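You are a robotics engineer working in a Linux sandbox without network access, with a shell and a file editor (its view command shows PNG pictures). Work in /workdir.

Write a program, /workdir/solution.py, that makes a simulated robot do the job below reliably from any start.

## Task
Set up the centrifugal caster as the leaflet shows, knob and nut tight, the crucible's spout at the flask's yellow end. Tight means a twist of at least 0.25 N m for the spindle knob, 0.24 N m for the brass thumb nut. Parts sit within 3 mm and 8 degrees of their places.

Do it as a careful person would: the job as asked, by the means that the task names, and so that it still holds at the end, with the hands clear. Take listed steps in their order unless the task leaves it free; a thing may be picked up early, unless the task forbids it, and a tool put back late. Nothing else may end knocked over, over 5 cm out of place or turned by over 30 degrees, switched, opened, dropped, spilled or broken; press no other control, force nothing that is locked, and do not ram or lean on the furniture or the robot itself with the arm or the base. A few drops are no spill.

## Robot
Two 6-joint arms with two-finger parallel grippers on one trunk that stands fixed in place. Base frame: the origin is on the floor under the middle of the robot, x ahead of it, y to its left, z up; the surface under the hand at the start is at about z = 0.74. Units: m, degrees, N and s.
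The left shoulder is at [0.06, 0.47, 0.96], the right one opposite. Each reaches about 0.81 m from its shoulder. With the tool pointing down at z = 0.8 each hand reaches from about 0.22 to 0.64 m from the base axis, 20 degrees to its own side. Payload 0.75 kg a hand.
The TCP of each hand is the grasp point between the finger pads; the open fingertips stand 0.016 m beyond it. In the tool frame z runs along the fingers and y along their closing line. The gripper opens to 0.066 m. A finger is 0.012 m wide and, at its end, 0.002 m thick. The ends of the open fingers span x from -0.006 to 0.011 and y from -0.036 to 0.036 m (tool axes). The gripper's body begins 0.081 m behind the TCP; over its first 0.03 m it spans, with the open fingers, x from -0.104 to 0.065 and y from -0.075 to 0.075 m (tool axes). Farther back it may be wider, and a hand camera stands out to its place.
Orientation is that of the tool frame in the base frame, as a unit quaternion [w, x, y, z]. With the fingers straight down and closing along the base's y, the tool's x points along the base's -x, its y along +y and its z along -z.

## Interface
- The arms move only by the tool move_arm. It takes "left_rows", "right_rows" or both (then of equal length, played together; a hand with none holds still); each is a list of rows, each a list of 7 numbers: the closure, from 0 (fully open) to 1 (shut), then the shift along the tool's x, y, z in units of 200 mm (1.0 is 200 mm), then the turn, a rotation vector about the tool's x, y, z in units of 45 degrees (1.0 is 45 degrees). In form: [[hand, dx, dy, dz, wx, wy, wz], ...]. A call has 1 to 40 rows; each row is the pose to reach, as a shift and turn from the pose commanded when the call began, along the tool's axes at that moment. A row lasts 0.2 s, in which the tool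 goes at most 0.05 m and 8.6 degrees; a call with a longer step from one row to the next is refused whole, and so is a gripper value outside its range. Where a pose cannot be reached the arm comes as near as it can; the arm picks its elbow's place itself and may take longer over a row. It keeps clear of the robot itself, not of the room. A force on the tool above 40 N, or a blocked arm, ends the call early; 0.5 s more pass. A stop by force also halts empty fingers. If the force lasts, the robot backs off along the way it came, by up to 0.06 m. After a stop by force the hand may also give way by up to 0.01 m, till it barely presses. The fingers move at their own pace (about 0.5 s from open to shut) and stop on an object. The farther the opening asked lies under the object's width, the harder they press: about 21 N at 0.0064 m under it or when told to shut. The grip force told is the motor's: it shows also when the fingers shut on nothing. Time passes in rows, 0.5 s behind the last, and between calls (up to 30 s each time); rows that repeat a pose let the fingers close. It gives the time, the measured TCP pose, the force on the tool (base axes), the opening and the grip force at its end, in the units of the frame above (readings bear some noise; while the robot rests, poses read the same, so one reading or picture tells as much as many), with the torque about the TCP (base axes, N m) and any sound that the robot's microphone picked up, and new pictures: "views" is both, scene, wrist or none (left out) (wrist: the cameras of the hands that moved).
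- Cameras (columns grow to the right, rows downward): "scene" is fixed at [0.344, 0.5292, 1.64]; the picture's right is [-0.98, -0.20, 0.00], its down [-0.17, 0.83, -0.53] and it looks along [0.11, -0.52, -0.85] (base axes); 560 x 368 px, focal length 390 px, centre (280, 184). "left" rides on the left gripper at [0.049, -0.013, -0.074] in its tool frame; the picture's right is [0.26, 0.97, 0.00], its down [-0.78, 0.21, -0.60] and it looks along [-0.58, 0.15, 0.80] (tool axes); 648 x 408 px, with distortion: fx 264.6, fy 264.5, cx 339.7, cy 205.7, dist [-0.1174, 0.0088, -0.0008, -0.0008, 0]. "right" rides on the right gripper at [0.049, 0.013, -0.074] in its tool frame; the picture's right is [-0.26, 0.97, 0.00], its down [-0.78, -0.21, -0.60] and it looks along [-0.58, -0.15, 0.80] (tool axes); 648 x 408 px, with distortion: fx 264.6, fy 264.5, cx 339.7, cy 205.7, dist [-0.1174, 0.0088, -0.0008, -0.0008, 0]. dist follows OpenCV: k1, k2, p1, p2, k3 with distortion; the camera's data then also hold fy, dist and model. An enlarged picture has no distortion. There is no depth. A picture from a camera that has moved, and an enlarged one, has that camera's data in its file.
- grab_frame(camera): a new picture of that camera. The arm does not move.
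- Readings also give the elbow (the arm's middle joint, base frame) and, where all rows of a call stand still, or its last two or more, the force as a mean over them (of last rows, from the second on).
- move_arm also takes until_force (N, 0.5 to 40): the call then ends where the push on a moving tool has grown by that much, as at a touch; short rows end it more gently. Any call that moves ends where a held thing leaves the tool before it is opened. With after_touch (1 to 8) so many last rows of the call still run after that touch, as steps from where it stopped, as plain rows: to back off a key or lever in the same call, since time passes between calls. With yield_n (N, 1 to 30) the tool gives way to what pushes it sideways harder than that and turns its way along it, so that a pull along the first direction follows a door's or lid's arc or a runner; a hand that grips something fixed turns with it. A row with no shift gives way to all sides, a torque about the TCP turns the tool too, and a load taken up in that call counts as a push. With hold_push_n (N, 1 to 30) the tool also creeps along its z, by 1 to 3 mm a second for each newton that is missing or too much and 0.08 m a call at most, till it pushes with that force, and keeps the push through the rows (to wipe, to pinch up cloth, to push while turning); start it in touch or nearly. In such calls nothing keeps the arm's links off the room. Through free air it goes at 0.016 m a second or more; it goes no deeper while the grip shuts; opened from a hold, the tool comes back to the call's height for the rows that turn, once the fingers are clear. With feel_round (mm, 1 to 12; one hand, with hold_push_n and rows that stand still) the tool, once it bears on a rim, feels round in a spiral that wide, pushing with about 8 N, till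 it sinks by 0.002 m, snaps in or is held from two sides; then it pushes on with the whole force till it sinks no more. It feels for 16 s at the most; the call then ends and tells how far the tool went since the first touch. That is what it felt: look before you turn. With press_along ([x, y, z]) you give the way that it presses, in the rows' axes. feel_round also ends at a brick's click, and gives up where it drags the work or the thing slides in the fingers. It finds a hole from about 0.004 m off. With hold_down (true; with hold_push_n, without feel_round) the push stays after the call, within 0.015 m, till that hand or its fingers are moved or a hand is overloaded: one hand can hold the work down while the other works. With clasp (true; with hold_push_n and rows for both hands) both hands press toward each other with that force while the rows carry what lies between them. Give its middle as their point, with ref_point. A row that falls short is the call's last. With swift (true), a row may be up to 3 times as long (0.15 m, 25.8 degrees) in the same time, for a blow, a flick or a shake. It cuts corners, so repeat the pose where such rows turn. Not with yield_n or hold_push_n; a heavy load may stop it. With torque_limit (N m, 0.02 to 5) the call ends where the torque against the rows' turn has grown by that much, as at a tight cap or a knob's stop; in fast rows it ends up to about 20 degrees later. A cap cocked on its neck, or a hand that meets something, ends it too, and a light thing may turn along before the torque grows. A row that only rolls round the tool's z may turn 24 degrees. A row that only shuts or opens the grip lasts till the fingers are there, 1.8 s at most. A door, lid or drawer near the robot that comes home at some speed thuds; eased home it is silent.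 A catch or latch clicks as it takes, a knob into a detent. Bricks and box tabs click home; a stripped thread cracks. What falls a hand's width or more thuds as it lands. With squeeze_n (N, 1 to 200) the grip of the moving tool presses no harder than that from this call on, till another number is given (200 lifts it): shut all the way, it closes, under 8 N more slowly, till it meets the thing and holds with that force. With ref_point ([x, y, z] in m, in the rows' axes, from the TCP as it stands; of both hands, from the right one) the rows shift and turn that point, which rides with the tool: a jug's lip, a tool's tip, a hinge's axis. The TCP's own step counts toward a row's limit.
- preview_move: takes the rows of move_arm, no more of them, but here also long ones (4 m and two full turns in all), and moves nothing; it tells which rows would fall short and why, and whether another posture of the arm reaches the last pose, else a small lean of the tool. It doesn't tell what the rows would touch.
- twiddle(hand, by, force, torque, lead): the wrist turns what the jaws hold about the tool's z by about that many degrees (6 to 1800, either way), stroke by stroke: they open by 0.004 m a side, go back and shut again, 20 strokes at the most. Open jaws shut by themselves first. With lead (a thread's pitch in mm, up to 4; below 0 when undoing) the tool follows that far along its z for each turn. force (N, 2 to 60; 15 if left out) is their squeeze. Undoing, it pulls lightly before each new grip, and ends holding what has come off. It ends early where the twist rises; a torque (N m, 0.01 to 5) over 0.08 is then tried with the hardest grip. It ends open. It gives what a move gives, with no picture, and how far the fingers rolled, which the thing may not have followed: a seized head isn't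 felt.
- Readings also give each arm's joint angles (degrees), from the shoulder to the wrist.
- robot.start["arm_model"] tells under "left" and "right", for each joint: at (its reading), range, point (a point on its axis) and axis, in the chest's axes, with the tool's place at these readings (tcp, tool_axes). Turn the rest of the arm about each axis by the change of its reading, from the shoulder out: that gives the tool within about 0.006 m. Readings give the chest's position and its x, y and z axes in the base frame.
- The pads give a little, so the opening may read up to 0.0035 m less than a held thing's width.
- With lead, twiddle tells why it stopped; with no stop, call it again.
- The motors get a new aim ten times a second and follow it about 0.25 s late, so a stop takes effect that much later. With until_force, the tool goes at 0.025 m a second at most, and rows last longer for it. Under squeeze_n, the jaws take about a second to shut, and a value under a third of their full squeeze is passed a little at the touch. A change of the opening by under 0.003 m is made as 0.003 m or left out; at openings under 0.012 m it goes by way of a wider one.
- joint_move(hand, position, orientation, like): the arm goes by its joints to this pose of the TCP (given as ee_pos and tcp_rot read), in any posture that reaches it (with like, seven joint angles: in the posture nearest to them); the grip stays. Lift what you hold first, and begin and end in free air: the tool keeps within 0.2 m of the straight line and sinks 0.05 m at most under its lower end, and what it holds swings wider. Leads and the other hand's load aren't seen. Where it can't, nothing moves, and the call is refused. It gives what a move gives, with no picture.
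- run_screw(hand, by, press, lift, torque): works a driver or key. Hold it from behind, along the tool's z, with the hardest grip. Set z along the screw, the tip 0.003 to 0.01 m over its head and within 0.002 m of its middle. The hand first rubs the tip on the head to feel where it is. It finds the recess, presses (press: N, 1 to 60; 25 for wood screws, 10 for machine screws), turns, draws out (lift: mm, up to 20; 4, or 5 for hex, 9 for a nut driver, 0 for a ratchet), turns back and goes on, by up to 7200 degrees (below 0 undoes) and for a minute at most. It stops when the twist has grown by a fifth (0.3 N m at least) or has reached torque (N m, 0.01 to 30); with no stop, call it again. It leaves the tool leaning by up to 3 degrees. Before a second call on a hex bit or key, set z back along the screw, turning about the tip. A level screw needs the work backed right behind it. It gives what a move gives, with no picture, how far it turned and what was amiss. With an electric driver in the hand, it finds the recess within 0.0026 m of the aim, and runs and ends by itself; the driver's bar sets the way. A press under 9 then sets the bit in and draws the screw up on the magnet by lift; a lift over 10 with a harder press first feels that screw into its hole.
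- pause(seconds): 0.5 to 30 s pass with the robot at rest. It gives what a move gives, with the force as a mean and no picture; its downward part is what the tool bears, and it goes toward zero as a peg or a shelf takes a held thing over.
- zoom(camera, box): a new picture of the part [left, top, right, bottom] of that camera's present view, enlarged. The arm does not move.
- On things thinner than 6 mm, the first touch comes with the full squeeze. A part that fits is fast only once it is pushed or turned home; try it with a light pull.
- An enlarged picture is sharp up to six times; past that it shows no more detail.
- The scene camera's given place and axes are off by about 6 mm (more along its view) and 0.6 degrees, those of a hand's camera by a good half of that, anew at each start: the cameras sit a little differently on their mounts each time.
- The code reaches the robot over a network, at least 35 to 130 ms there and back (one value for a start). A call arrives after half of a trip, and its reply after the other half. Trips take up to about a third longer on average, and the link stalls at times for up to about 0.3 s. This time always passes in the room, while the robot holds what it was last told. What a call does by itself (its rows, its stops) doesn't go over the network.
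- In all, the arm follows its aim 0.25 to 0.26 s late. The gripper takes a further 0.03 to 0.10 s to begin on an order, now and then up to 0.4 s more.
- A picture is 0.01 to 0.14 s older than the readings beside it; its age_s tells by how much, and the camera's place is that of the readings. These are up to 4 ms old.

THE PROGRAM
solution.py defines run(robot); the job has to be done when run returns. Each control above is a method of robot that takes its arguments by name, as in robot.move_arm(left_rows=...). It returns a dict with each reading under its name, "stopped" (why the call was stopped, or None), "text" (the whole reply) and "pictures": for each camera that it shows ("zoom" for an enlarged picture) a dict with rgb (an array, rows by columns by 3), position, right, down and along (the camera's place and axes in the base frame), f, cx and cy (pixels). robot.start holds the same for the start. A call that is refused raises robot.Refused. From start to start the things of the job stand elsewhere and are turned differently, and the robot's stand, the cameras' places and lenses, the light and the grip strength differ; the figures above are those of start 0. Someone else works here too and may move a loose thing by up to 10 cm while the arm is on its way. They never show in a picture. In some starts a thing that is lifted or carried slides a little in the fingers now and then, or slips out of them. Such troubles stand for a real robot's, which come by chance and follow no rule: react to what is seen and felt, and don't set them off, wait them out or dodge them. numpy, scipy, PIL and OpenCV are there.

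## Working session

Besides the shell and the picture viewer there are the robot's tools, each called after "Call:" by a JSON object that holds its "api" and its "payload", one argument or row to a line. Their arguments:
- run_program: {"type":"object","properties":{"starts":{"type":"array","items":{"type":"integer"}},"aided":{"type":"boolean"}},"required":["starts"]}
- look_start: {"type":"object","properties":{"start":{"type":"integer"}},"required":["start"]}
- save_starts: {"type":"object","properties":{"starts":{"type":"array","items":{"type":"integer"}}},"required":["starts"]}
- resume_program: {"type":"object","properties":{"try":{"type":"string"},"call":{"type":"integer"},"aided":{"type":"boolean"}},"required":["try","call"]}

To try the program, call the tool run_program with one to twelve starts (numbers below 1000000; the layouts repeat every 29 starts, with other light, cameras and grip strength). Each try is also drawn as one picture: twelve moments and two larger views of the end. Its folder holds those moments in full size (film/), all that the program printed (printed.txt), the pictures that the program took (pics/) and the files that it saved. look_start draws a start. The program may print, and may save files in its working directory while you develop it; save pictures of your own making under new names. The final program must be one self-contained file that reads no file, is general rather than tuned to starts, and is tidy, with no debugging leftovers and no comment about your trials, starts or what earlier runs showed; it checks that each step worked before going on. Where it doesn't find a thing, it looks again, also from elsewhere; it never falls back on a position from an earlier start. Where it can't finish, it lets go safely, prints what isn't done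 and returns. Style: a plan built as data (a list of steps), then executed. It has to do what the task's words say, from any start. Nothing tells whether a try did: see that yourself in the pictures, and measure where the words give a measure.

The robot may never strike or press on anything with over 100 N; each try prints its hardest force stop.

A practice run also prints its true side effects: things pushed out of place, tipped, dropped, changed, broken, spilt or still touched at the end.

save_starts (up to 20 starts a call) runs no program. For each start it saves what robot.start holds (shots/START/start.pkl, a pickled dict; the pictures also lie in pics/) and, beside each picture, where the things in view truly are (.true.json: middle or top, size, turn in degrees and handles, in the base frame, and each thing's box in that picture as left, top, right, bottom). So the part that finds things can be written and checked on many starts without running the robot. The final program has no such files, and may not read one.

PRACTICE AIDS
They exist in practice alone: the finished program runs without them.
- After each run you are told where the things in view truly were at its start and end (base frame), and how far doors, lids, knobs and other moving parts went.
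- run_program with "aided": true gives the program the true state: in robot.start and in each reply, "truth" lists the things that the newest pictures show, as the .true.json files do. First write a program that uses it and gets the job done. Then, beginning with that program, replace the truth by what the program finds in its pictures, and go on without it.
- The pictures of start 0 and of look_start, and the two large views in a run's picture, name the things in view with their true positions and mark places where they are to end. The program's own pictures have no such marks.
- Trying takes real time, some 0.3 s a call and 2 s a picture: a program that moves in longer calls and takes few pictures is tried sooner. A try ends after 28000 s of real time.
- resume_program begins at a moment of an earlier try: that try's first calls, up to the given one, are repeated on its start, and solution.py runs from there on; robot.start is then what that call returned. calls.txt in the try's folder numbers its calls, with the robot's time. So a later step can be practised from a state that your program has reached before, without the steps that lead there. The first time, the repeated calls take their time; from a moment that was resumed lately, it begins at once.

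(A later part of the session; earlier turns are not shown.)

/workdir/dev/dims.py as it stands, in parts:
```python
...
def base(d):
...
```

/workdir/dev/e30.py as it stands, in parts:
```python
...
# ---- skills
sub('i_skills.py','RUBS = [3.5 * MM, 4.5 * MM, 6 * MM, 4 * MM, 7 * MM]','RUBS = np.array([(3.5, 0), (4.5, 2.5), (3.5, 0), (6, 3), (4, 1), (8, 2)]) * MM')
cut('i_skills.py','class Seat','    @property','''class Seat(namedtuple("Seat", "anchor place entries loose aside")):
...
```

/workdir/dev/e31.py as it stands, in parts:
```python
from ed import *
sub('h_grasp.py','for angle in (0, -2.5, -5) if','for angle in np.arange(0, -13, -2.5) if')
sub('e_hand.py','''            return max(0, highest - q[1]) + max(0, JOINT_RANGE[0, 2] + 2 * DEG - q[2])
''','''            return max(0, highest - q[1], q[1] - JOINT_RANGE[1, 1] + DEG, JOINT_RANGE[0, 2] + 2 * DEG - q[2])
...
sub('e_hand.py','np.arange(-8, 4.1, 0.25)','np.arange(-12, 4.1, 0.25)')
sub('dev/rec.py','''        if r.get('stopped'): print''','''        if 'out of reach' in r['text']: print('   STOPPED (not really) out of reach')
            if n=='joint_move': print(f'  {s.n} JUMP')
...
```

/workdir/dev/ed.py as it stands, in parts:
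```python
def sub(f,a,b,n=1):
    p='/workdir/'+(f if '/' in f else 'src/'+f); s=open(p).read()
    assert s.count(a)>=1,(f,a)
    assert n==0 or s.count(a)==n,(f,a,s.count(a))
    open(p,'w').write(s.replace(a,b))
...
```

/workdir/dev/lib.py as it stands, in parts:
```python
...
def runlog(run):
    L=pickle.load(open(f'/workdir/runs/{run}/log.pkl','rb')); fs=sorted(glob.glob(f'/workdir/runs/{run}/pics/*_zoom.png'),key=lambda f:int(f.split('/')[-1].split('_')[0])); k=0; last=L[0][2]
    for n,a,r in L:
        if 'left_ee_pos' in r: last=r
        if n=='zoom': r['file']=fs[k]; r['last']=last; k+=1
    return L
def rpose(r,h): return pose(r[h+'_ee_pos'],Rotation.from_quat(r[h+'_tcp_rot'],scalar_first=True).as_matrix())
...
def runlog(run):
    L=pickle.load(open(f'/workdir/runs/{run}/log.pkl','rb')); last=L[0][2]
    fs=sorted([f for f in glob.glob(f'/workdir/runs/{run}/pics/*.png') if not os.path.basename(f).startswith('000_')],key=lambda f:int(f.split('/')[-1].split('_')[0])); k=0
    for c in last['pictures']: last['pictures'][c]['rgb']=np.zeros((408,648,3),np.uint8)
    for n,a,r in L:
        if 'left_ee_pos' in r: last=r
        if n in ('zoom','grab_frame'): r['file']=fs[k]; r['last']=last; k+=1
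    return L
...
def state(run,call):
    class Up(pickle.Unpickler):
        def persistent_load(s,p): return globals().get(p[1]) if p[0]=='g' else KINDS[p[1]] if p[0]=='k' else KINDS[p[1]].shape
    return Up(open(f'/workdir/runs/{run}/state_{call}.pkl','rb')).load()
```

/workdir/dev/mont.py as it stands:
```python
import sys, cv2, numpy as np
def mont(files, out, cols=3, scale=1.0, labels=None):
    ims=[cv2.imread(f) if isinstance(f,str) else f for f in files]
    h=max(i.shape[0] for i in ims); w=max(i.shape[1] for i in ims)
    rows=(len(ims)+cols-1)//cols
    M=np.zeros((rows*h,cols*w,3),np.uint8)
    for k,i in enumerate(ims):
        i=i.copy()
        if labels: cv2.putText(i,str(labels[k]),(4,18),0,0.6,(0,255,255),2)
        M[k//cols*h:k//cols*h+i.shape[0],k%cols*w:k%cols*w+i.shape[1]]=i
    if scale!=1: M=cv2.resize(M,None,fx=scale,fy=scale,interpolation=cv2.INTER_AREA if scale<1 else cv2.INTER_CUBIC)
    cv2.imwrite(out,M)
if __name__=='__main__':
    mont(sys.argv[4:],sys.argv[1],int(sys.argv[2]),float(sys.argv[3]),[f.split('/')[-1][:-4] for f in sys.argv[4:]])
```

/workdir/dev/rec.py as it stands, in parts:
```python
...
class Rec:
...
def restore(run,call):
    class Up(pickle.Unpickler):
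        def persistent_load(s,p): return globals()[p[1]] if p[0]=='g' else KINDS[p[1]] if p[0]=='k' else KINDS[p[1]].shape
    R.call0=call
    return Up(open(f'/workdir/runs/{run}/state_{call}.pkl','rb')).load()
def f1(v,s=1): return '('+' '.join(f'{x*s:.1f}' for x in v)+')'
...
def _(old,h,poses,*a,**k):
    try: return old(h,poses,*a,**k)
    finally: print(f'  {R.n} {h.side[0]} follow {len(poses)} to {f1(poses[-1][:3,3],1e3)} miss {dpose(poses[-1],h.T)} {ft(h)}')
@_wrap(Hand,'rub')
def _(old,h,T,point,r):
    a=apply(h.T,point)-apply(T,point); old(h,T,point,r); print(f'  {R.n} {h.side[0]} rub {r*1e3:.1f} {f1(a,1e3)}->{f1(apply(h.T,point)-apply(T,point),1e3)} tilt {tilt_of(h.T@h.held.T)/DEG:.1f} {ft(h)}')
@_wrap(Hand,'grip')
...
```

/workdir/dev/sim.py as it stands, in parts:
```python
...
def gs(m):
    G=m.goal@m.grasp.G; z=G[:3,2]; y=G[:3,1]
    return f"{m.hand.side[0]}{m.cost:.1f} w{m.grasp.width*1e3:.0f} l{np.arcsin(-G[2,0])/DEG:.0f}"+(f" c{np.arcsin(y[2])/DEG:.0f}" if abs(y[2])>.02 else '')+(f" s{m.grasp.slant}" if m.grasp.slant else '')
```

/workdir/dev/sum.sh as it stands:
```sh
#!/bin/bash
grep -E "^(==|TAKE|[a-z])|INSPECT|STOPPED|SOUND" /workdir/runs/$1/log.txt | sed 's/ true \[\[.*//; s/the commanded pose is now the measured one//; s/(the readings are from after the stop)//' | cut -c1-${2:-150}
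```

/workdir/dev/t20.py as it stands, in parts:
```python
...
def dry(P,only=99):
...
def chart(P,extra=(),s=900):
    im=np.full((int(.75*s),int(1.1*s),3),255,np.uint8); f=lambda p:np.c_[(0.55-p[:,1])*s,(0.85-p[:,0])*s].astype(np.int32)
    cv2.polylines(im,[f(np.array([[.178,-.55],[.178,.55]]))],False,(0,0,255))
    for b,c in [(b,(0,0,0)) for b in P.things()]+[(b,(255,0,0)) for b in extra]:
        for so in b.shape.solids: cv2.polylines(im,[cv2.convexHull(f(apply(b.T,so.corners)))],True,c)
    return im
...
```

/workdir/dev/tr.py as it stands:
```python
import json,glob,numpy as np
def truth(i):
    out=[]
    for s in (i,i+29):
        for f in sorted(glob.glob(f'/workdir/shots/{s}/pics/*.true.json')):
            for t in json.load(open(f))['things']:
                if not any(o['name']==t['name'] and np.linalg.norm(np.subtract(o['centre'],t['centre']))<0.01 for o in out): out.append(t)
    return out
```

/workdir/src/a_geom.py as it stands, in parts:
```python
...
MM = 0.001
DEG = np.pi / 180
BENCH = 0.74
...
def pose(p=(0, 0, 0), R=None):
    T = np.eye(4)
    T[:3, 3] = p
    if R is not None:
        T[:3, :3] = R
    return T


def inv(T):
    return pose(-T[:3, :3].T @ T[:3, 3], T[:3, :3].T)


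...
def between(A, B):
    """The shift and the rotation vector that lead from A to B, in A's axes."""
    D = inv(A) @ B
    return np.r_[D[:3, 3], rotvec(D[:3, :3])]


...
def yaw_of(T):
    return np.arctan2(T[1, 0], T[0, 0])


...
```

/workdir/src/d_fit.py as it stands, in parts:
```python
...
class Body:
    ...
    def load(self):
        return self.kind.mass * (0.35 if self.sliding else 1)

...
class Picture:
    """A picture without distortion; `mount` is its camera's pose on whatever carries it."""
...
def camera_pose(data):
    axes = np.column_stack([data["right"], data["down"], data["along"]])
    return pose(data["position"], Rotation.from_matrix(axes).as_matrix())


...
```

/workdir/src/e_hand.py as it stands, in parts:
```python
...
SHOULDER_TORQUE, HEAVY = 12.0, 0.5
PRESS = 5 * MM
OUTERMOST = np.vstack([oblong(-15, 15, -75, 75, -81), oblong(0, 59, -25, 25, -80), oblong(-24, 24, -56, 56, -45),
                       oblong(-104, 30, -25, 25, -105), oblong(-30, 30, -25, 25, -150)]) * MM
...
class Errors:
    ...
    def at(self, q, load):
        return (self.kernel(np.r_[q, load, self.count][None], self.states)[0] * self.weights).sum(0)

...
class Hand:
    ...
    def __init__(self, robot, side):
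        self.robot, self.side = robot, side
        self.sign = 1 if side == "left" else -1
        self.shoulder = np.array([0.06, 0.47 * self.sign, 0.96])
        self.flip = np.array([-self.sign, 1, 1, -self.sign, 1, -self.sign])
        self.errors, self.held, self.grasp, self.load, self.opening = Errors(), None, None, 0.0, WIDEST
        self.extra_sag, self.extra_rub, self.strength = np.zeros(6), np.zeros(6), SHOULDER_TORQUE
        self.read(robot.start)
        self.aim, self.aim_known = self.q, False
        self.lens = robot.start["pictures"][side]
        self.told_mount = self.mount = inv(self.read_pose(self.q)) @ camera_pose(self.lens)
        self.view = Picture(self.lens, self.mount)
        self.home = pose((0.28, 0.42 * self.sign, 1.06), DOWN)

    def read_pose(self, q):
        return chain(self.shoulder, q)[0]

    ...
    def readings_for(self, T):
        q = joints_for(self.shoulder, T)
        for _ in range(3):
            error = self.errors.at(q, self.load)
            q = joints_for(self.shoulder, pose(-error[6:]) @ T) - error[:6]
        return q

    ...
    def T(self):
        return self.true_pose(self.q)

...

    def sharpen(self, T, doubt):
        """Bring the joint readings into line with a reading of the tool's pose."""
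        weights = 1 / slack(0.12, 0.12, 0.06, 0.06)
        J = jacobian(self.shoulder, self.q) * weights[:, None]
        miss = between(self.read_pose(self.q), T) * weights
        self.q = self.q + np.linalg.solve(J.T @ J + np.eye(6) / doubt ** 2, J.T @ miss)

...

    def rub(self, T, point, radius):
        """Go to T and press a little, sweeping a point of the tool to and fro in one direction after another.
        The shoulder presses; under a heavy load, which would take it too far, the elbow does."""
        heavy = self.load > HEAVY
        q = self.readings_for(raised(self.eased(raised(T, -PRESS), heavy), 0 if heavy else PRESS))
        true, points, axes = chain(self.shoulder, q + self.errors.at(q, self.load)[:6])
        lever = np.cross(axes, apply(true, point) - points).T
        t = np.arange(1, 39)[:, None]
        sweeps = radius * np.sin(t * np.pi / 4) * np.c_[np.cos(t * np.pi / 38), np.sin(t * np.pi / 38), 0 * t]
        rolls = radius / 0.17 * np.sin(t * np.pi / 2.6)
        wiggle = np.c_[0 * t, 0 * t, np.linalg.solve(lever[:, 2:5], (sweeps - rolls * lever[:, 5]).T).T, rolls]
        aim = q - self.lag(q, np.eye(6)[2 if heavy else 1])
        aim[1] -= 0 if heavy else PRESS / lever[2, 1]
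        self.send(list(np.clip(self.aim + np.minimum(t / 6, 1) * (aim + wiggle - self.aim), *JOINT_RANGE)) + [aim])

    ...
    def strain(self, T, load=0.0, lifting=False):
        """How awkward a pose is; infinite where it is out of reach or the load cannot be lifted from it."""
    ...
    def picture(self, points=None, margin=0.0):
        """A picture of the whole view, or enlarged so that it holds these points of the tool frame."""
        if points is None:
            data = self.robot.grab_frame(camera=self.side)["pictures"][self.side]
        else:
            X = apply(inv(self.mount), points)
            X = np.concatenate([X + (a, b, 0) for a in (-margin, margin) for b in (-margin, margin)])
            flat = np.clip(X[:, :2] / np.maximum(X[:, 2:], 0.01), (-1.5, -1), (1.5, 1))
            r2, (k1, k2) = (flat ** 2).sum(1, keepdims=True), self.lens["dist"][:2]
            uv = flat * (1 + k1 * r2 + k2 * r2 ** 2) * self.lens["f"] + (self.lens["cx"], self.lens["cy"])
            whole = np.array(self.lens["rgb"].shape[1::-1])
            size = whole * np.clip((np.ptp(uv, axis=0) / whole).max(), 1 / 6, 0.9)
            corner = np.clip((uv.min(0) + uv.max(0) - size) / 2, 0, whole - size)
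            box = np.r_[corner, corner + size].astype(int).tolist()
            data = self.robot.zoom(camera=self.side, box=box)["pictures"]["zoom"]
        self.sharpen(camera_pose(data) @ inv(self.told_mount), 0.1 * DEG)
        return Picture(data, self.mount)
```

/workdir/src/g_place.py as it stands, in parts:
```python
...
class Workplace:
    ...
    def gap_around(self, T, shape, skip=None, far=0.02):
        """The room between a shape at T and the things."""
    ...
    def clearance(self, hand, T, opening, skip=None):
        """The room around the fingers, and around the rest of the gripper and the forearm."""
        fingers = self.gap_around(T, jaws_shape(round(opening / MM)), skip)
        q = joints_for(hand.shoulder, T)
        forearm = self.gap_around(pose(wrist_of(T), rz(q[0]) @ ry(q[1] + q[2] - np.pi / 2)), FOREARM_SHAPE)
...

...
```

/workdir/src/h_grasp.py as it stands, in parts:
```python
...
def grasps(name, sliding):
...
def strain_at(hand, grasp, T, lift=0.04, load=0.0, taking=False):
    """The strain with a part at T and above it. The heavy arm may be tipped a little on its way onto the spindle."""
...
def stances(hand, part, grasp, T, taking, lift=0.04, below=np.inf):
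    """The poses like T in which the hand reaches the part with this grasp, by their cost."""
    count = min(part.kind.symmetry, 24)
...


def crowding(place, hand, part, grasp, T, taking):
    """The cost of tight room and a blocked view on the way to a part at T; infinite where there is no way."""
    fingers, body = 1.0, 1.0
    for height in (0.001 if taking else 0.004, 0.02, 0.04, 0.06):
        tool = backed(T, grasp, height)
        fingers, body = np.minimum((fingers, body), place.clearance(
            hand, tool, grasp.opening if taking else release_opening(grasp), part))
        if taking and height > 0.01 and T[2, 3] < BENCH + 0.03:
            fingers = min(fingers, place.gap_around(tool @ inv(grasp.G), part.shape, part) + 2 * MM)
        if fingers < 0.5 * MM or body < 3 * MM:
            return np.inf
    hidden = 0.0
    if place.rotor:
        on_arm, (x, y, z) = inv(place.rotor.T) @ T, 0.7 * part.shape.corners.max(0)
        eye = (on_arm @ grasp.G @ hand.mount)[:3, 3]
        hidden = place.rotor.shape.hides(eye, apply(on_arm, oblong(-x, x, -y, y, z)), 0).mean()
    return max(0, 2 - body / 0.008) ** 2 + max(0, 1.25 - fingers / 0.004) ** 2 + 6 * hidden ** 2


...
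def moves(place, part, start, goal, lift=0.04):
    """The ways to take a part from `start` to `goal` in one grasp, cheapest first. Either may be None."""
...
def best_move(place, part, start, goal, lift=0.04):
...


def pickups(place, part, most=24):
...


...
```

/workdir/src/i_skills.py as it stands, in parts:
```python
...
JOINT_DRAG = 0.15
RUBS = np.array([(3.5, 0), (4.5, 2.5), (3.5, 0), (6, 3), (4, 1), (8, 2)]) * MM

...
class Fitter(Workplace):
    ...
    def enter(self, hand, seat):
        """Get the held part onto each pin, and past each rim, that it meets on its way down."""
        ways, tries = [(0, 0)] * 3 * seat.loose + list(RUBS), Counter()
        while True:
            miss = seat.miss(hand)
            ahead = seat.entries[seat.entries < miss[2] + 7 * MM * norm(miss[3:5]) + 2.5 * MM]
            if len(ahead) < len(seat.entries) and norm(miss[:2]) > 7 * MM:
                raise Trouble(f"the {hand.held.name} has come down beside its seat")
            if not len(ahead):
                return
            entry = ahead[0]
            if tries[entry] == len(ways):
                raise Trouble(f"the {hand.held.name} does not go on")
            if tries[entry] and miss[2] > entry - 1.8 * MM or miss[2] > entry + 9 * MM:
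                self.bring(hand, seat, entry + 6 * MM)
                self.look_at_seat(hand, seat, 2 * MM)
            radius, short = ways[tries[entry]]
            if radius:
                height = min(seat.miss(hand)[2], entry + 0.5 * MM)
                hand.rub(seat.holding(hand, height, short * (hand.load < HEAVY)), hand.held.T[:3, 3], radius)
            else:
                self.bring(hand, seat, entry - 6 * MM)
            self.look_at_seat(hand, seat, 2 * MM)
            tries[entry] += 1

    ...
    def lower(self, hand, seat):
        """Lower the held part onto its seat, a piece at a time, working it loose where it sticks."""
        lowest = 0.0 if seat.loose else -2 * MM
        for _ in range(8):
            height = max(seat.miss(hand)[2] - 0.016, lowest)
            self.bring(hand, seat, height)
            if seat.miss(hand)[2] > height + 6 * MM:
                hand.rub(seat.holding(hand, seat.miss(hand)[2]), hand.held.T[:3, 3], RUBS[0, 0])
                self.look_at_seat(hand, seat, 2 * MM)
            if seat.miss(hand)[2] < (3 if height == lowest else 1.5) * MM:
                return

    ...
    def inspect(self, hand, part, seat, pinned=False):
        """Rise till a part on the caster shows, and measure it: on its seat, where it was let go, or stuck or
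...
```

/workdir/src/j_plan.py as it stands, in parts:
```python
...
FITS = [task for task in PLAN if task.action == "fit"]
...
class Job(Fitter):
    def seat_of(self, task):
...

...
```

```bash
cd /workdir/dev && cat > t63.py <<'E'
from lib import *
for f in sorted(glob.glob('/workdir/runs/03[13]_start*'))[::2]:
  run=f.split('/')[-1]; L=runlog(run); st=L[0][2]
  for side in ('left','right'):
    A=[];b=[];W=[]
    M=inv(rpose(st,side))@camera_pose(st['pictures'][side])
    for c,(n,a,r) in enumerate(L):
        if n in('zoom','grab_frame') and a['camera']==side:
            C=camera_pose(list(r['pictures'].values())[0]); T=rpose(r['last'],side)
            A.append(np.c_[T[:3,:3],np.eye(3)]); b.append(C[:3,3]-T[:3,3]-T[:3,:3]@M[:3,3]); W.append(between(T,C@inv(M))[3:])
    if len(A)<8: continue
    A=np.vstack(A); b=np.concatenate(b)*1e3; x=np.linalg.solve(A.T@A+0.02*np.eye(6),A.T@b); e=(b-A@x).reshape(-1,3)
    print(run,side[0],len(e),'m',x[:3].round(2),'d',x[3:].round(2),'raw rms',np.sqrt((b.reshape(-1,3)**2).mean(0)).round(2),'res',e.std(0).round(2),'max',abs(e).max(0).round(1),'rot sd',(np.std(W,0)/DEG).round(3))
print([k for k in r], L[5][0], [k for k in L[5][2]])
E
python3 t63.py
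```

```text
031_start42 l 147 m [ 0.45 -0.2   1.01] d [0.44 0.61 1.05] raw rms [0.29 0.53 0.27] res [0.18 0.17 0.26] max [0.7 0.7 1.6] rot sd [0.069 0.061 0.047]
031_start42 r 76 m [-0.89 -0.93  0.33] d [-0.93  0.75  0.46] raw rms [0.65 1.5  0.61] res [0.2  0.17 0.28] max [0.4 0.6 1.1] rot sd [0.062 0.048 0.047]
031_start47 l 135 m [-0.39  0.29  0.46] d [-0.6  -0.13  0.81] raw rms [0.28 0.39 0.5 ] res [0.16 0.2  0.24] max [0.5 0.9 1.1] rot sd [0.063 0.079 0.049]
031_start47 r 73 m [0.06 1.05 0.56] d [ 0.09 -1.09  0.37] raw rms [0.81 1.08 0.32] res [0.18 0.15 0.25] max [0.5 0.4 1. ] rot sd [0.07  0.067 0.057]
031_start51 l 103 m [ 0.41  0.67 -0.04] d [ 0.56 -0.41  0.39] raw rms [0.8  0.42 0.77] res [0.18 0.21 0.66] max [0.5 0.6 2.8] rot sd [0.049 0.067 0.044]
031_start51 r 116 m [ 0.99 -0.9   0.  ] d [ 0.74  0.88 -0.02] raw rms [1.23 0.72 0.26] res [0.18 0.18 0.15] max [0.7 0.4 0.5] rot sd [0.059 0.059 0.048]
031_start54 l 151 m [0.47 0.13 0.27] d [0.38 0.31 0.42] raw rms [0.31 0.63 0.23] res [0.19 0.19 0.2 ] max [0.6 0.4 0.7] rot sd [0.067 0.078 0.047]
031_start54 r 74 m [ 0.01 -0.96  0.23] d [-0.18  0.71  0.17] raw rms [0.72 0.71 0.23] res [0.16 0.2  0.22] max [0.4 0.6 1.1] rot sd [0.077 0.062 0.058]
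031_start57 l 200 m [-0.25  0.52  0.95] d [-0.25 -0.53  0.77] raw rms [0.34 0.68 0.28] res [0.17 0.16 0.25] max [0.5 0.6 0.9] rot sd [0.055 0.071 0.053]
031_start57 r 25 m [ 0.69  0.57 -0.24] d [ 0.9  -0.28 -0.11] raw rms [0.24 0.36 0.23] res [0.16 0.19 0.18] max [0.4 0.6 0.5] rot sd [0.059 0.068 0.053]
031_start61 l 143 m [-0.17  0.8   0.61] d [ 0.03 -0.49  0.44] raw rms [0.67 0.53 0.24] res [0.18 0.18 0.21] max [0.6 0.6 0.8] rot sd [0.059 0.083 0.053]
031_start61 r 88 m [ 0.73 -0.12 -0.1 ] d [ 0.76 -0.04  0.05] raw rms [0.71 0.62 0.3 ] res [0.16 0.18 0.16] max [0.6 0.6 0.4] rot sd [0.056 0.07  0.052]
033_start63 l 165 m [-0.45 -0.57  0.73] d [-0.55  0.47  0.77] raw rms [0.64 0.34 0.27] res [0.21 0.22 0.2 ] max [0.8 0.7 0.6] rot sd [0.053 0.076 0.054]
033_start63 r 56 m [-0.89  0.45  0.21] d [-0.84 -0.71  0.4 ] raw rms [0.53 0.3  0.42] res [0.17 0.21 0.21] max [0.5 0.7 0.5] rot sd [0.069 0.068 0.05 ]
033_start65 l 83 m [-0.33 -0.09  1.15] d [-0.23 -0.22  1.18] raw rms [0.24 0.43 0.26] res [0.21 0.19 0.25] max [0.6 0.4 0.9] rot sd [0.058 0.09  0.045]
033_start65 r 22 m [-0.17  0.59 -0.37] d [ 0.28 -0.5  -0.2 ] raw rms [0.45 0.33 0.31] res [0.24 0.31 0.26] max [0.5 0.8 0.6] rot sd [0.106 0.058 0.067]
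033_start69 l 27 m [-0.58  0.05 -0.25] d [-0.32 -0.1  -0.04] raw rms [0.3  0.14 0.47] res [0.15 0.09 0.41] max [0.3 0.2 1. ] rot sd [0.065 0.049 0.035]
033_start69 r 14 m [-1.18 -0.4  -0.1 ] d [-0.93  0.33 -0.28] raw rms [0.29 0.49 0.23] res [0.19 0.2  0.11] max [0.2 0.3 0.3] rot sd [0.064 0.036 0.057]
033_start71 l 56 m [-0.67 -0.04  0.64] d [-0.69 -0.1   0.78] raw rms [0.39 0.68 0.44] res [0.15 0.21 0.23] max [0.4 0.5 1.1] rot sd [0.061 0.065 0.057]
033_start71 r 18 m [0.16 1.03 0.69] d [ 0.04 -1.02  0.82] raw rms [0.68 0.48 0.23] res [0.19 0.13 0.2 ] max [0.3 0.3 0.6] rot sd [0.045 0.054 0.044]
['stopped', 'text', 'time', 'left_ee_pos', 'left_tcp_rot', 'left_wrist_force', 'left_ft_torque', 'left_finger_gap', 'left_gripper_force', 'left_joint angles', 'left_elbow', 'right_ee_pos', 'right_tcp_rot', 'right_wrist_force', 'right_ft_torque', 'right_finger_gap', 'right_gripper_force', 'right_joint angles', 'right_elbow', "right joints allow a turn about the tool's z of", 'chest position', 'chest axes', 'truth', 'pictures'] grab_frame ['stopped', 'text', 'taken', 'truth', 'pictures', 'file', 'last']
```

```bash
cd /workdir && cp -r src bak/src_07 && cd dev && python3 - <<'E'
from ed import *
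import inspect,ed
print(inspect.getsource(ed))
E
```

```text
def sub(f,a,b,n=1):
    p='/workdir/'+(f if '/' in f else 'src/'+f); s=open(p).read()
    assert s.count(a)>=1,(f,a)
    assert n==0 or s.count(a)==n,(f,a,s.count(a))
    open(p,'w').write(s.replace(a,b))
def cut(f,a,b,new):
    "replace from the start of a up to (not including) b"
    p='/workdir/'+(f if '/' in f else 'src/'+f); s=open(p).read(); assert s.count(a)==1,(f,a,s.count(a)); i=s.index(a); j=s.index(b,i+1) if b else len(s)
    open(p,'w').write(s[:i]+new+s[j:])
```

```bash
cd /workdir/dev && python3 - <<'E'
from ed import *
sub('e_hand.py','''        self.sharpen(camera_pose(data) @ inv(self.told_mount), 0.1 * DEG)
''','''        self.read_camera(camera_pose(data))
''')
sub('e_hand.py','''    def sharpen(self, T, doubt):
''','''    def read_camera(self, camera):
        """Take in the camera's given place, less its steady offsets from the tool's readings."""
        read, seen = self.read_pose(self.q), camera @ inv(self.told_mount)
        slope = np.c_[read[:3, :3], np.eye(3)]
        self.offset_sums += slope.T @ np.c_[slope, (seen - read)[:3, 3]]
        offsets = np.linalg.solve(self.offset_sums[:, :6], self.offset_sums[:, 6])
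        self.sharpen(pose(-slope @ offsets) @ seen, 0.1 * DEG)

    def sharpen(self, T, doubt):
''')
sub('e_hand.py','''        self.view = Picture(self.lens, self.mount)
''','''        self.view, self.offset_sums = Picture(self.lens, self.mount), 0.1 * np.eye(6, 7)
''')
sub('e_hand.py','''PRESS = 5 * MM
''','')
sub('e_hand.py','def rub(self, T, point, radius):','def rub(self, T, point, radius, press):')
sub('e_hand.py','PRESS','press',0)
sub('e_hand.py','Go to T and press a little, sweeping a point of the tool to and fro in one direction after another.','Go to T and aim `press` lower, sweeping a point of the tool to and fro in one direction after another.')
sub('i_skills.py','RUBS = np.array([(3.5, 0), (4.5, 2.5), (3.5, 0), (6, 3), (4, 1), (8, 2)]) * MM',
'''# Tries at getting a part onto a pin: how far short of the pin it is aimed, how wide it sweeps, how deep it presses.
RUBS = np.array([(0, 3.5, 5.5), (2.5, 4.5, 6.5), (0, 3, 8), (3, 6, 6), (1, 4, 9), (2, 8, 7)]) * MM''')
sub('i_skills.py','[(0, 0)] * 3 * seat.loose','[(0, 0, 0)] * 3 * seat.loose')
sub('i_skills.py','radius, short = ways[tries[entry]]','short, radius, press = ways[tries[entry]]')
sub('i_skills.py','hand.held.T[:3, 3], radius)','hand.held.T[:3, 3], radius, press)')
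sub('i_skills.py','hand.held.T[:3, 3], RUBS[0, 0])','hand.held.T[:3, 3], *RUBS[0, 1:])')
sub('dev/rec.py','def _(old,h,T,point,r):','def _(old,h,T,point,r,p):')
sub('dev/rec.py','old(h,T,point,r)','old(h,T,point,r,p)')
sub('dev/rec.py','''    return Up(open(f'/workdir/runs/{run}/state_{call}.pkl','rb')).load()''','''    P=Up(open(f'/workdir/runs/{run}/state_{call}.pkl','rb')).load()
    for h in P.hands: h.__dict__.setdefault('offset_sums',0.1*np.eye(6,7))
    return P''')
E
cat t58.py; cat t20.py; ../dev/sum.sh 033_start69; ls ../runs/033_start69
```

```text
from t20 import *
ims=[]
for i in (11,17):
    P=fake(i); part=[b for b in P.loose if b.name=='arm'][0]; seat=P.seat_of(FITS[0])
    ideal=best_move(P,part,None,seat.T,0.068); print(i,'ideal',gs(ideal),'direct',best_move(P,part,part.T,seat.T,0.068).cost)
    firsts=pickups(P,part); print([gs(m._replace(goal=part.T)) for m in firsts[:5]])
    d=stopover(P,part,firsts,ideal); print(d.cost,d.hand and (gs(d),d.goal[:2,3]))
    L=P.loose; P.loose=[part]; e=stopover(P,part,firsts,ideal); print('alone',e.cost,e.hand and (gs(e),e.goal[:2,3]), 'direct alone',best_move(P,part,part.T,seat.T,0.068).cost); P.loose=L
    ims.append(chart(P,[Body('arm',m.goal) for m in (d,e) if m.hand],s=600))
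cv2.imwrite('a.png',np.hstack(ims))
from sim import *
def dry(P,only=99):
    out=[]
    def shift(part,m): out.append(f"<{part.name} {gs(m)} to {m.goal[:2,3].round(2)} y{yaw_of(m.goal)/DEG:.0f}>"); part.T=m.goal
    P.shift=shift; P.slide=lambda part,m:(out.append('slide'),shift(part,m))
    if only>1: P.make_room_for(None); out.append('|')
    for task in FITS[:only]:
        part=P.part_for(task); seat=P.seat_of(task); goal=raised(seat.T,-task.thread*MM)
        try:
            m=P.ready_move(part,seat.T,seat.entries[0]+0.03)
            if m.cost>3.5 or m.grasp.slant or only==1: out.append(f"{task.part} {gs(m)};")
        except Trouble as e: out.append(f"**{task.part} {'no ideal' if not next(moves(P,part,None,goal),None) else 'no pick'}**")
        if task.thread:
            part.T=raised(goal,0.009)
            try: h,g,(a,b)=P.stroke_for(part); out+=[f"[{h.side[0]} l{np.arcsin(-g.G[2,0])/DEG:.0f} {(a-b)/DEG:.0f}]"]*int(a-b<1.5)
            except Trouble: out.append('**stroke**')
        part.T=goal; P.attach(part)
    return ' '.join(out)
def chart(P,extra=(),s=900):
    im=np.full((int(.75*s),int(1.1*s),3),255,np.uint8); f=lambda p:np.c_[(0.55-p[:,1])*s,(0.85-p[:,0])*s].astype(np.int32)
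    cv2.polylines(im,[f(np.array([[.178,-.55],[.178,.55]]))],False,(0,0,255))
    for b,c in [(b,(0,0,0)) for b in P.things()]+[(b,(255,0,0)) for b in extra]:
        for so in b.shape.solids: cv2.polylines(im,[cv2.convexHull(f(apply(b.T,so.corners)))],True,c)
    return im
if __name__=='__main__':
  for i in map(int,sys.argv[1:]):
    t0=time.time(); print(i,np.round(BASES[i],3),dry(fake(i),int(os.environ.get('ONLY',99))),f'{time.time()-t0:.0f}s',flush=True)
== DONE locate base: call 20 t=34.0
== DONE find parts: call 68 t=105.3
== DONE make room for arm: call 68 t=105.3
fit the arm: no grasp takes the arm to its place
== RECOVER: call 68 t=105.3
fit the arm: no grasp takes the arm to its place
== RECOVER: call 68 t=105.3
fit the arm: no grasp takes the arm to its place
== RECOVER: call 68 t=105.3
fit the arm: no grasp takes the arm to its place
== RECOVER: call 68 t=105.3
fit the arm: no grasp takes the arm to its place
== RECOVER: call 68 t=105.3
fit the arm: no grasp takes the arm to its place
== RECOVER: call 68 t=105.3
fit the arm: no grasp takes the arm to its place
== RECOVER: call 68 t=105.3
fit the arm: no grasp takes the arm to its place
== RECOVER: call 68 t=105.3
calls.txt
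film
film.png
log.pkl
log.txt
pics
printed.txt
solution.py
state_20.pkl
state_68.pkl
```

```bash
cd /workdir/dev && cat sim.py | head -40; cat > t64.py <<'E'
from t20 import *
P=state('033_start69',68); part=[b for b in P.loose if b.name=='arm'][0]; seat=P.seat_of(FITS[0])
print(P.base.T[:3,3], yaw_of(P.base.T)/DEG, part.T[:3,3], yaw_of(part.T)/DEG)
for h in P.hands: print(h.side,(h.errors.at(h.q,0)[:6]/DEG).round(1),h.errors.at(h.q,0)[6:])
ideal=best_move(P,part,None,seat.T,0.068); print('ideal',ideal.hand and gs(ideal),'direct',best_move(P,part,part.T,seat.T,0.068).cost)
firsts=pickups(P,part); print([gs(m._replace(goal=part.T)) for m in firsts[:5]])
print([gs(m) for m in islice(moves(P,part,None,seat.T,0.068),10)])
for h in P.hands:
  for g in grasps('arm',False):
    if abs(g.G[2,1])<0.01:
        T=seat.T@g.G; print(h.side,round(np.arcsin(-g.G[2,0])/DEG),round(yaw_of(g.G)/DEG),(h.readings_for(T)/DEG).round(0),round(h.strain(T,.55),1),round(strain_at(h,g,seat.T,0.068,.55),1), round(crowding(P,h,part,g,seat.T,False),1))
cv2.imwrite('a.png',chart(P,s=700))
E
python3 t64.py
```

```text
from lib import *
from tr import truth
OLD=pickle.load(open('/workdir/dev/bases.pkl','rb'))
def base_of(i):
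    o=OLD[i][:2,3]; return np.round((o-0.005)/0.05)*0.05+0.005
if 0:
  for i in range(29):
    T=truth(i)+(truth(i+29) if i<11 else []); r=[t['centre'][1] for t in T if 'ring' in t['name']]
    print(i,OLD[i][:2,3].round(3),base_of(i),round(max(r)+0.47,3) if r else None,len([t for t in truth(i) if t['name'] in KIND]))
BASES={i:base_of(i) for i in range(29)}; BASES.update({10:(.605,.055),19:(.605,.005),20:(.555,.055),21:(.505,-.095),24:(.455,-.095),17:(.555,.055)})
def fake(i,base=None):
    st=pickle.load(open(f'/workdir/shots/{i}/start.pkl','rb')); P=Job(NS(start=st))
    P.base=Body('base',pose((*(BASES[i] if base is None else base),BENCH),rz(-90*DEG)))
    P.loose=[Body(KIND[t['name']],tpose(t)) for t in truth(i) if t['name'] in KIND]
    if i==13: P.loose.append(Body('collar',pose((0.613,0.086,BENCH))))
    f=[b for b in P.loose if b.name=='flask'][0]; P.rest=Body('rest',flattened(f.T),shape=Shape(8).box(-35, 35, -36, 36, 0, 12))
    if os.path.exists('/workdir/dev/leaf.pkl'): P.leaflet=Body('leaflet',pickle.load(open('/workdir/dev/leaf.pkl','rb'))[i],shape=LEAFLET)
    return P
def gs(m):
    G=m.goal@m.grasp.G; z=G[:3,2]; y=G[:3,1]
    return f"{m.hand.side[0]}{m.cost:.1f} w{m.grasp.width*1e3:.0f} l{np.arcsin(-G[2,0])/DEG:.0f}"+(f" c{np.arcsin(y[2])/DEG:.0f}" if abs(y[2])>.02 else '')+(f" s{m.grasp.slant}" if m.grasp.slant else '')
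[ 0.5616 -0.0086  0.74  ] -90.35094026960702 [0.5498 0.1084 0.74  ] 177.95019207634118
left [-1.2  0.5 -0.6  2.  -0.1 -1.5] [ 0.006  -0.0107 -0.0001]
right [ 0.5 -0.   0.4 -3.7  0.6  0.6] [ 0.0032 -0.0042  0.0001]
ideal r4.6 w40 l40 c-4 direct inf
[]
['r4.6 w40 l40 c-4', 'r4.6 w40 l44 c-4', 'r4.8 w40 l44', 'r4.9 w40 l48', 'r4.9 w40 l36 c-4', 'r5.0 w40 l48 c-4', 'r5.1 w40 l36 c-8', 'r5.1 w40 l40', 'r5.2 w40 l40 c-8', 'r5.4 w40 l32 c-8']
left -16 180 [-47.  73.  14.   9. 105.  45.] inf inf 0.0
left -12 180 [-47.  73.  14.   6. 102.  45.] inf inf 0.0
left -8 180 [-46.  73.  14.   4.  99.  46.] inf inf 0.0
left -4 180 [-45.  72.  14.   1.  97.  46.] inf inf 0.0
left 0 180 [-44.  72.  14.  -2.  94.  47.] inf inf 0.0
left 4 180 [-43.  72.  14.  -5.  91.  47.] inf inf 0.0
left 8 180 [-42.  72.  14.  -8.  88.  48.] inf inf 0.0
left 12 180 [-41.  72.  14. -11.  86.  49.] inf inf 0.0
left 16 180 [-40.  72.  14. -14.  83.  51.] inf inf 0.0
left 20 180 [-40.  73.  14. -17.  80.  52.] inf inf 0.0
left 24 180 [-39.  73.  14. -21.  78.  54.] inf inf 0.0
left 28 180 [-38.  74.  14. -24.  75.  55.] inf inf 0.0
left 32 180 [-37.  74.  14. -28.  73.  58.] inf 16.8 0.0
left 36 180 [-36.  75.  14. -32.  71.  60.] inf 14.5 0.0
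left 40 180 [-35.  76.  14. -36.  68.  62.] inf 12.2 0.0
left 44 180 [-34.  77.  14. -41.  66.  65.] inf 10.0 0.0
left 48 180 [-33.  71.  27. -48.  60.  73.] inf 9.2 0.0
left -8 0 [ -42.   72.   14.   -8.   88. -131.] inf inf 0.0
left -4 0 [ -43.   72.   14.   -5.   91. -132.] inf inf 0.0
left 0 0 [ -44.   72.   14.   -2.   94. -133.] inf inf 0.0
left 4 0 [ -45.   72.   14.    1.   97. -134.] inf inf 0.0
left 8 0 [ -45.   72.   14.    4.   99. -134.] inf inf 0.0
left 12 0 [ -46.   73.   14.    6.  102. -134.] inf inf 0.0
left 16 0 [ -47.   73.   14.    9.  105. -135.] inf inf 0.0
left 20 0 [ -48.   73.   14.   12.  107. -135.] inf inf 0.0
left 24 0 [ -48.   74.   14.   15.  110. -134.] inf inf 0.0
left 28 0 [ -49.   74.   14.   17.  113. -134.] inf inf 0.0
left 32 0 [ -50.   75.   14.   20.  115. -134.] inf inf 0.0
left 36 0 [ -50.   75.   14.   23.  118. -133.] inf inf 0.0
left 40 0 [ -51.   76.   14.   26.  120. -132.] inf inf 0.0
left 44 0 [ -51.   77.   14.   29.  123. -132.] inf inf 0.0
left 48 0 [ -52.   77.   14.   32.  125. -131.] inf inf 0.0
right -16 180 [ 37.  73.  13.  16.  83. 127.] inf 17.0 0.0
right -12 180 [ 38.  73.  13.  13.  86. 128.] inf inf 0.0
right -8 180 [ 39.  73.  13.  10.  88. 129.] inf inf 0.0
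right -4 180 [ 40.  72.  13.   7.  91. 130.] inf inf 0.0
right 0 180 [ 41.  73.  13.   4.  93. 131.] inf inf 0.0
right 4 180 [ 42.  73.  13.   1.  96. 132.] inf inf 0.0
right 8 180 [ 43.  73.  13.  -2.  99. 132.] inf inf 0.0
right 12 180 [ 44.  73.  13.  -5. 101. 133.] inf inf 0.0
right 16 180 [ 44.  73.  13.  -8. 104. 133.] inf inf 0.0
right 20 180 [ 45.  74.  13. -11. 106. 133.] inf inf 0.0
right 24 180 [ 46.  74.  13. -13. 109. 133.] inf inf 0.0
right 28 180 [ 47.  75.  13. -16. 111. 133.] inf inf 0.0
right 32 180 [ 47.  75.  13. -19. 114. 132.] inf inf 0.0
right 36 180 [ 48.  76.  13. -22. 116. 132.] inf inf 0.0
right 40 180 [ 48.  77.  13. -25. 118. 131.] inf inf 0.0
right 44 180 [ 49.  77.  13. -28. 121. 130.] inf inf 0.0
right 48 180 [ 49.  78.  13. -31. 123. 129.] inf inf 0.0
right -8 0 [ 43.  73.  13.  -2.  98. -47.] inf inf 0.0
right -4 0 [ 42.  73.  13.   1.  96. -48.] inf inf 0.0
right 0 0 [ 41.  73.  13.   4.  93. -48.] inf inf 0.0
right 4 0 [ 40.  72.  13.   7.  91. -49.] inf inf 0.0
right 8 0 [ 39.  72.  13.  10.  88. -50.] inf inf 0.0
right 12 0 [ 38.  73.  13.  13.  86. -51.] inf inf 0.0
right 16 0 [ 37.  73.  13.  16.  83. -53.] inf 16.9 0.0
right 20 0 [ 36.  73.  13.  19.  81. -54.] inf 14.6 0.0
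right 24 0 [ 35.  74.  13.  23.  78. -56.] inf 13.5 0.0
right 28 0 [ 34.  74.  13.  27.  76. -58.] inf 11.1 0.0
right 32 0 [ 33.  68.  28.  32.  67. -63.] inf 8.8 0.0
right 36 0 [ 32.  64.  35.  37.  62. -69.] 4.3 6.5 0.0
right 40 0 [ 31.  63.  41.  43.  58. -74.] 3.7 4.1 0.0
right 44 0 [ 30.  62.  45.  49.  56. -80.] 3.4 3.5 0.0
right 48 0 [ 30.  61.  48.  55.  54. -85.] 3.2 3.2 0.0
```

View /workdir/dev/a.png

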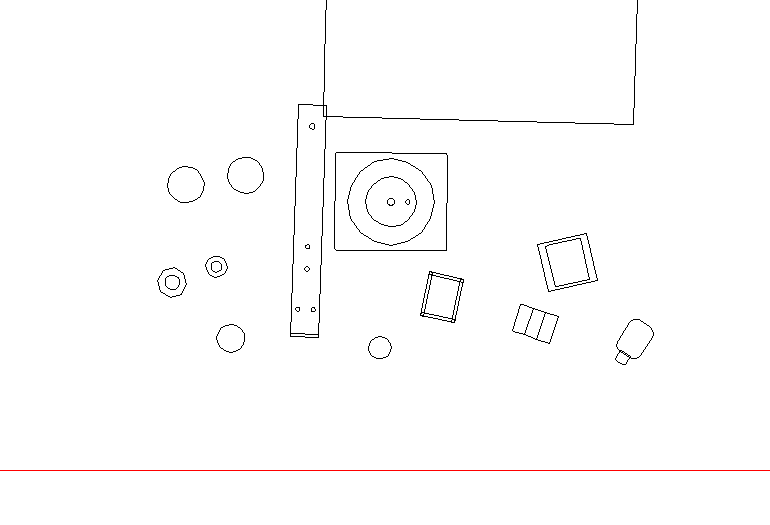

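```bash
cd /workdir/dev && python3 - <<'E'
import cv2,glob
f=sorted(glob.glob('/workdir/runs/033_start69/pics/*scene.png'))[-1]
im=cv2.imread(f); cv2.imwrite('a.png',cv2.resize(im[40:330,80:480],None,fx=2.2,fy=2.2,interpolation=cv2.INTER_CUBIC))
E
```

```text
(no output)
```

View /workdir/dev/a.png

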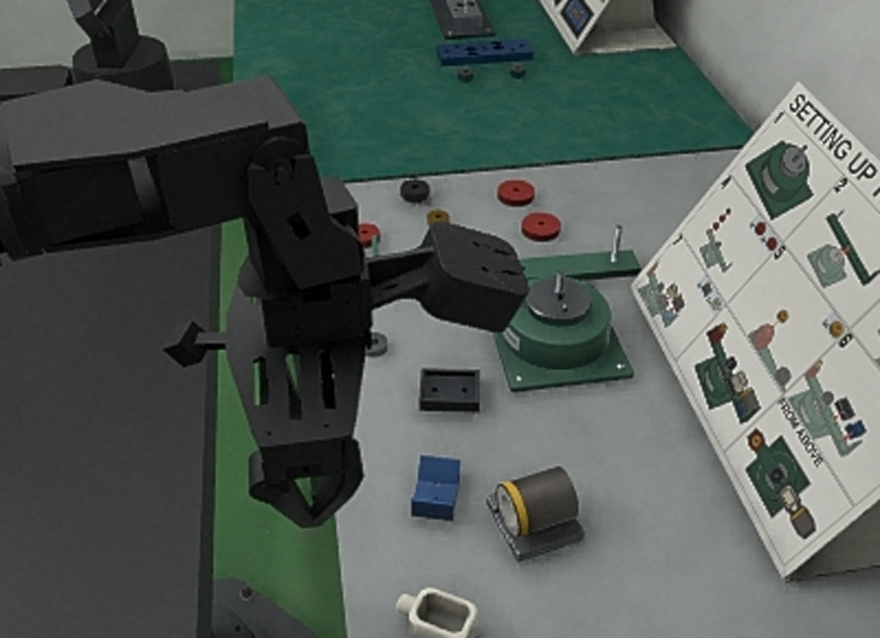

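```bash
cd /workdir/dev && python3 - <<'E'
from ed import *
sub('h_grasp.py','''    fingers, body = 1.0, 1.0
''','''    fingers, body, lifting = 1.0, 1.0, taking and T[2, 3] < BENCH + 0.03
    overlap = max(0, -place.gap_around(T, part.shape, part)) if lifting else 0
''')
sub('h_grasp.py','''        if taking and height > 0.01 and T[2, 3] < BENCH + 0.03:
            fingers = min(fingers, place.gap_around(tool @ inv(grasp.G), part.shape, part) + 2 * MM)''','''        if lifting and height > 0.01:
            fingers = min(fingers, place.gap_around(tool @ inv(grasp.G), part.shape, part) + overlap + 2 * MM)''')
sub('dev/lib.py','''    return Up(open(f'/workdir/runs/{run}/state_{call}.pkl','rb')).load()''','''    P=Up(open(f'/workdir/runs/{run}/state_{call}.pkl','rb')).load()
    for h in P.hands: h.__dict__.setdefault('offset_sums',0.1*np.eye(6,7))
    return P''')
E
python3 - <<'E'
from t20 import *
print(dry(state('033_start69',68)))
E
../dev/sum.sh 033_start71 | head -30; ls ../runs/033_start71
```

```text
| <cradle r0.1 w56 l4 to [ 0.58 -0.28] y180> <carriage r0.1 w50 l8 to [ 0.46 -0.15] y180> <collar l0.0 w32 l12 to [0.4  0.02] y15> <crucible r0.6 w38 l-0 to [ 0.42 -0.05] y-90> <arm l7.1 w40 l40 to [ 0.38 -0.2 ] y105> arm r5.2 w40 l40 c-4;
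== DONE locate base: call 15 t=22.9
== DONE find parts: call 46 t=68.4
TAKE collar l cost 60.8 w0 lean 32 cant 0 slant 0 at (625.6 105.2 740.0) to (625.6 213.2 740.0)
make room for the arm: the collar is not where it was
== RECOVER: call 49 t=80.3
TAKE carriage r cost 1.6 w50 lean 12 cant 0 slant 0 at (529.7 -73.4 740.0) to (420.0 -125.0 740.0)
make room for the arm: dropped
== RECOVER: call 75 t=120.8
TAKE carriage r cost 1.5 w50 lean 8 cant 0 slant 0 at (503.1 -75.3 740.0) to (420.0 -125.0 740.0)
== DONE make room for arm: call 97 t=154.4
TAKE arm l cost 3.3 w40 lean 24 cant 4 slant 0 at (339.8 91.4 740.0) to (518.5 70.8 802.0)
   SOUND heard: thud
fit the arm: dropped
== RECOVER: call 112 t=181.7
TAKE arm l cost 3.0 w40 lean 28 cant 0 slant 0 at (383.4 117.5 740.0) to (518.5 70.8 802.0)
  INSPECT arm miss (1.3 0.2 0.3)(0.1 0.3 0.4) sup 0.90
== DONE fit arm: call 158 t=279.6
fit the collar: no grasp takes the collar to its place
== RECOVER: call 158 t=279.6
fit the collar: no grasp takes the collar to its place
== RECOVER: call 160 t=286.0
fit the collar: no grasp takes the collar to its place
== RECOVER: call 161 t=289.7
fit the collar: no grasp takes the collar to its place
== RECOVER: call 161 t=289.7
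fit the collar: no grasp takes the collar to its place
== RECOVER: call 161 t=289.7
fit the collar: no grasp takes the collar to its place
== RECOVER: call 161 t=289.7
fit the collar: no grasp takes the collar to its place
calls.txt
film
film.png
log.pkl
log.txt
pics
printed.txt
solution.py
state_112.pkl
state_15.pkl
state_158.pkl
state_160.pkl
state_161.pkl
state_46.pkl
state_49.pkl
state_75.pkl
state_97.pkl
```

```bash
cd /workdir/dev && cat > t65.py <<'E'
from t20 import *
P=state('033_start71',97); part=[b for b in P.loose if b.name=='collar'][0]
print(P.base.T[:3,3],part.T[:3,3])
part.sliding=True
for h in P.hands:
  for g in grasps('collar',True):
    s=stances(h,part,g,part.T,True)
    if s: print(h.side,g.width,round(np.arcsin(-g.G[2,0])/DEG),[(round(c,1),round(yaw_of(T)/DEG),round(crowding(P,h,part,g,T,True),1),np.round(P.clearance(h,T@g.G,g.opening,part),3).tolist()) for c,T in s[:4]])
cv2.imwrite('a.png',np.hstack([chart(state('033_start71',46),s=600),chart(P,s=600)]))
E
python3 t65.py
```

```text
[0.5185 0.0708 0.74  ] [0.6339 0.0098 0.74  ]
right 0.0 48 [(np.float64(1.7), 44, inf, [0.016, 0.002])]
right 0.0 48 [(np.float64(1.8), 44, inf, [0.013, -0.005])]
right 0.0 48 [(np.float64(1.8), 29, inf, [0.01, 0.003])]
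```

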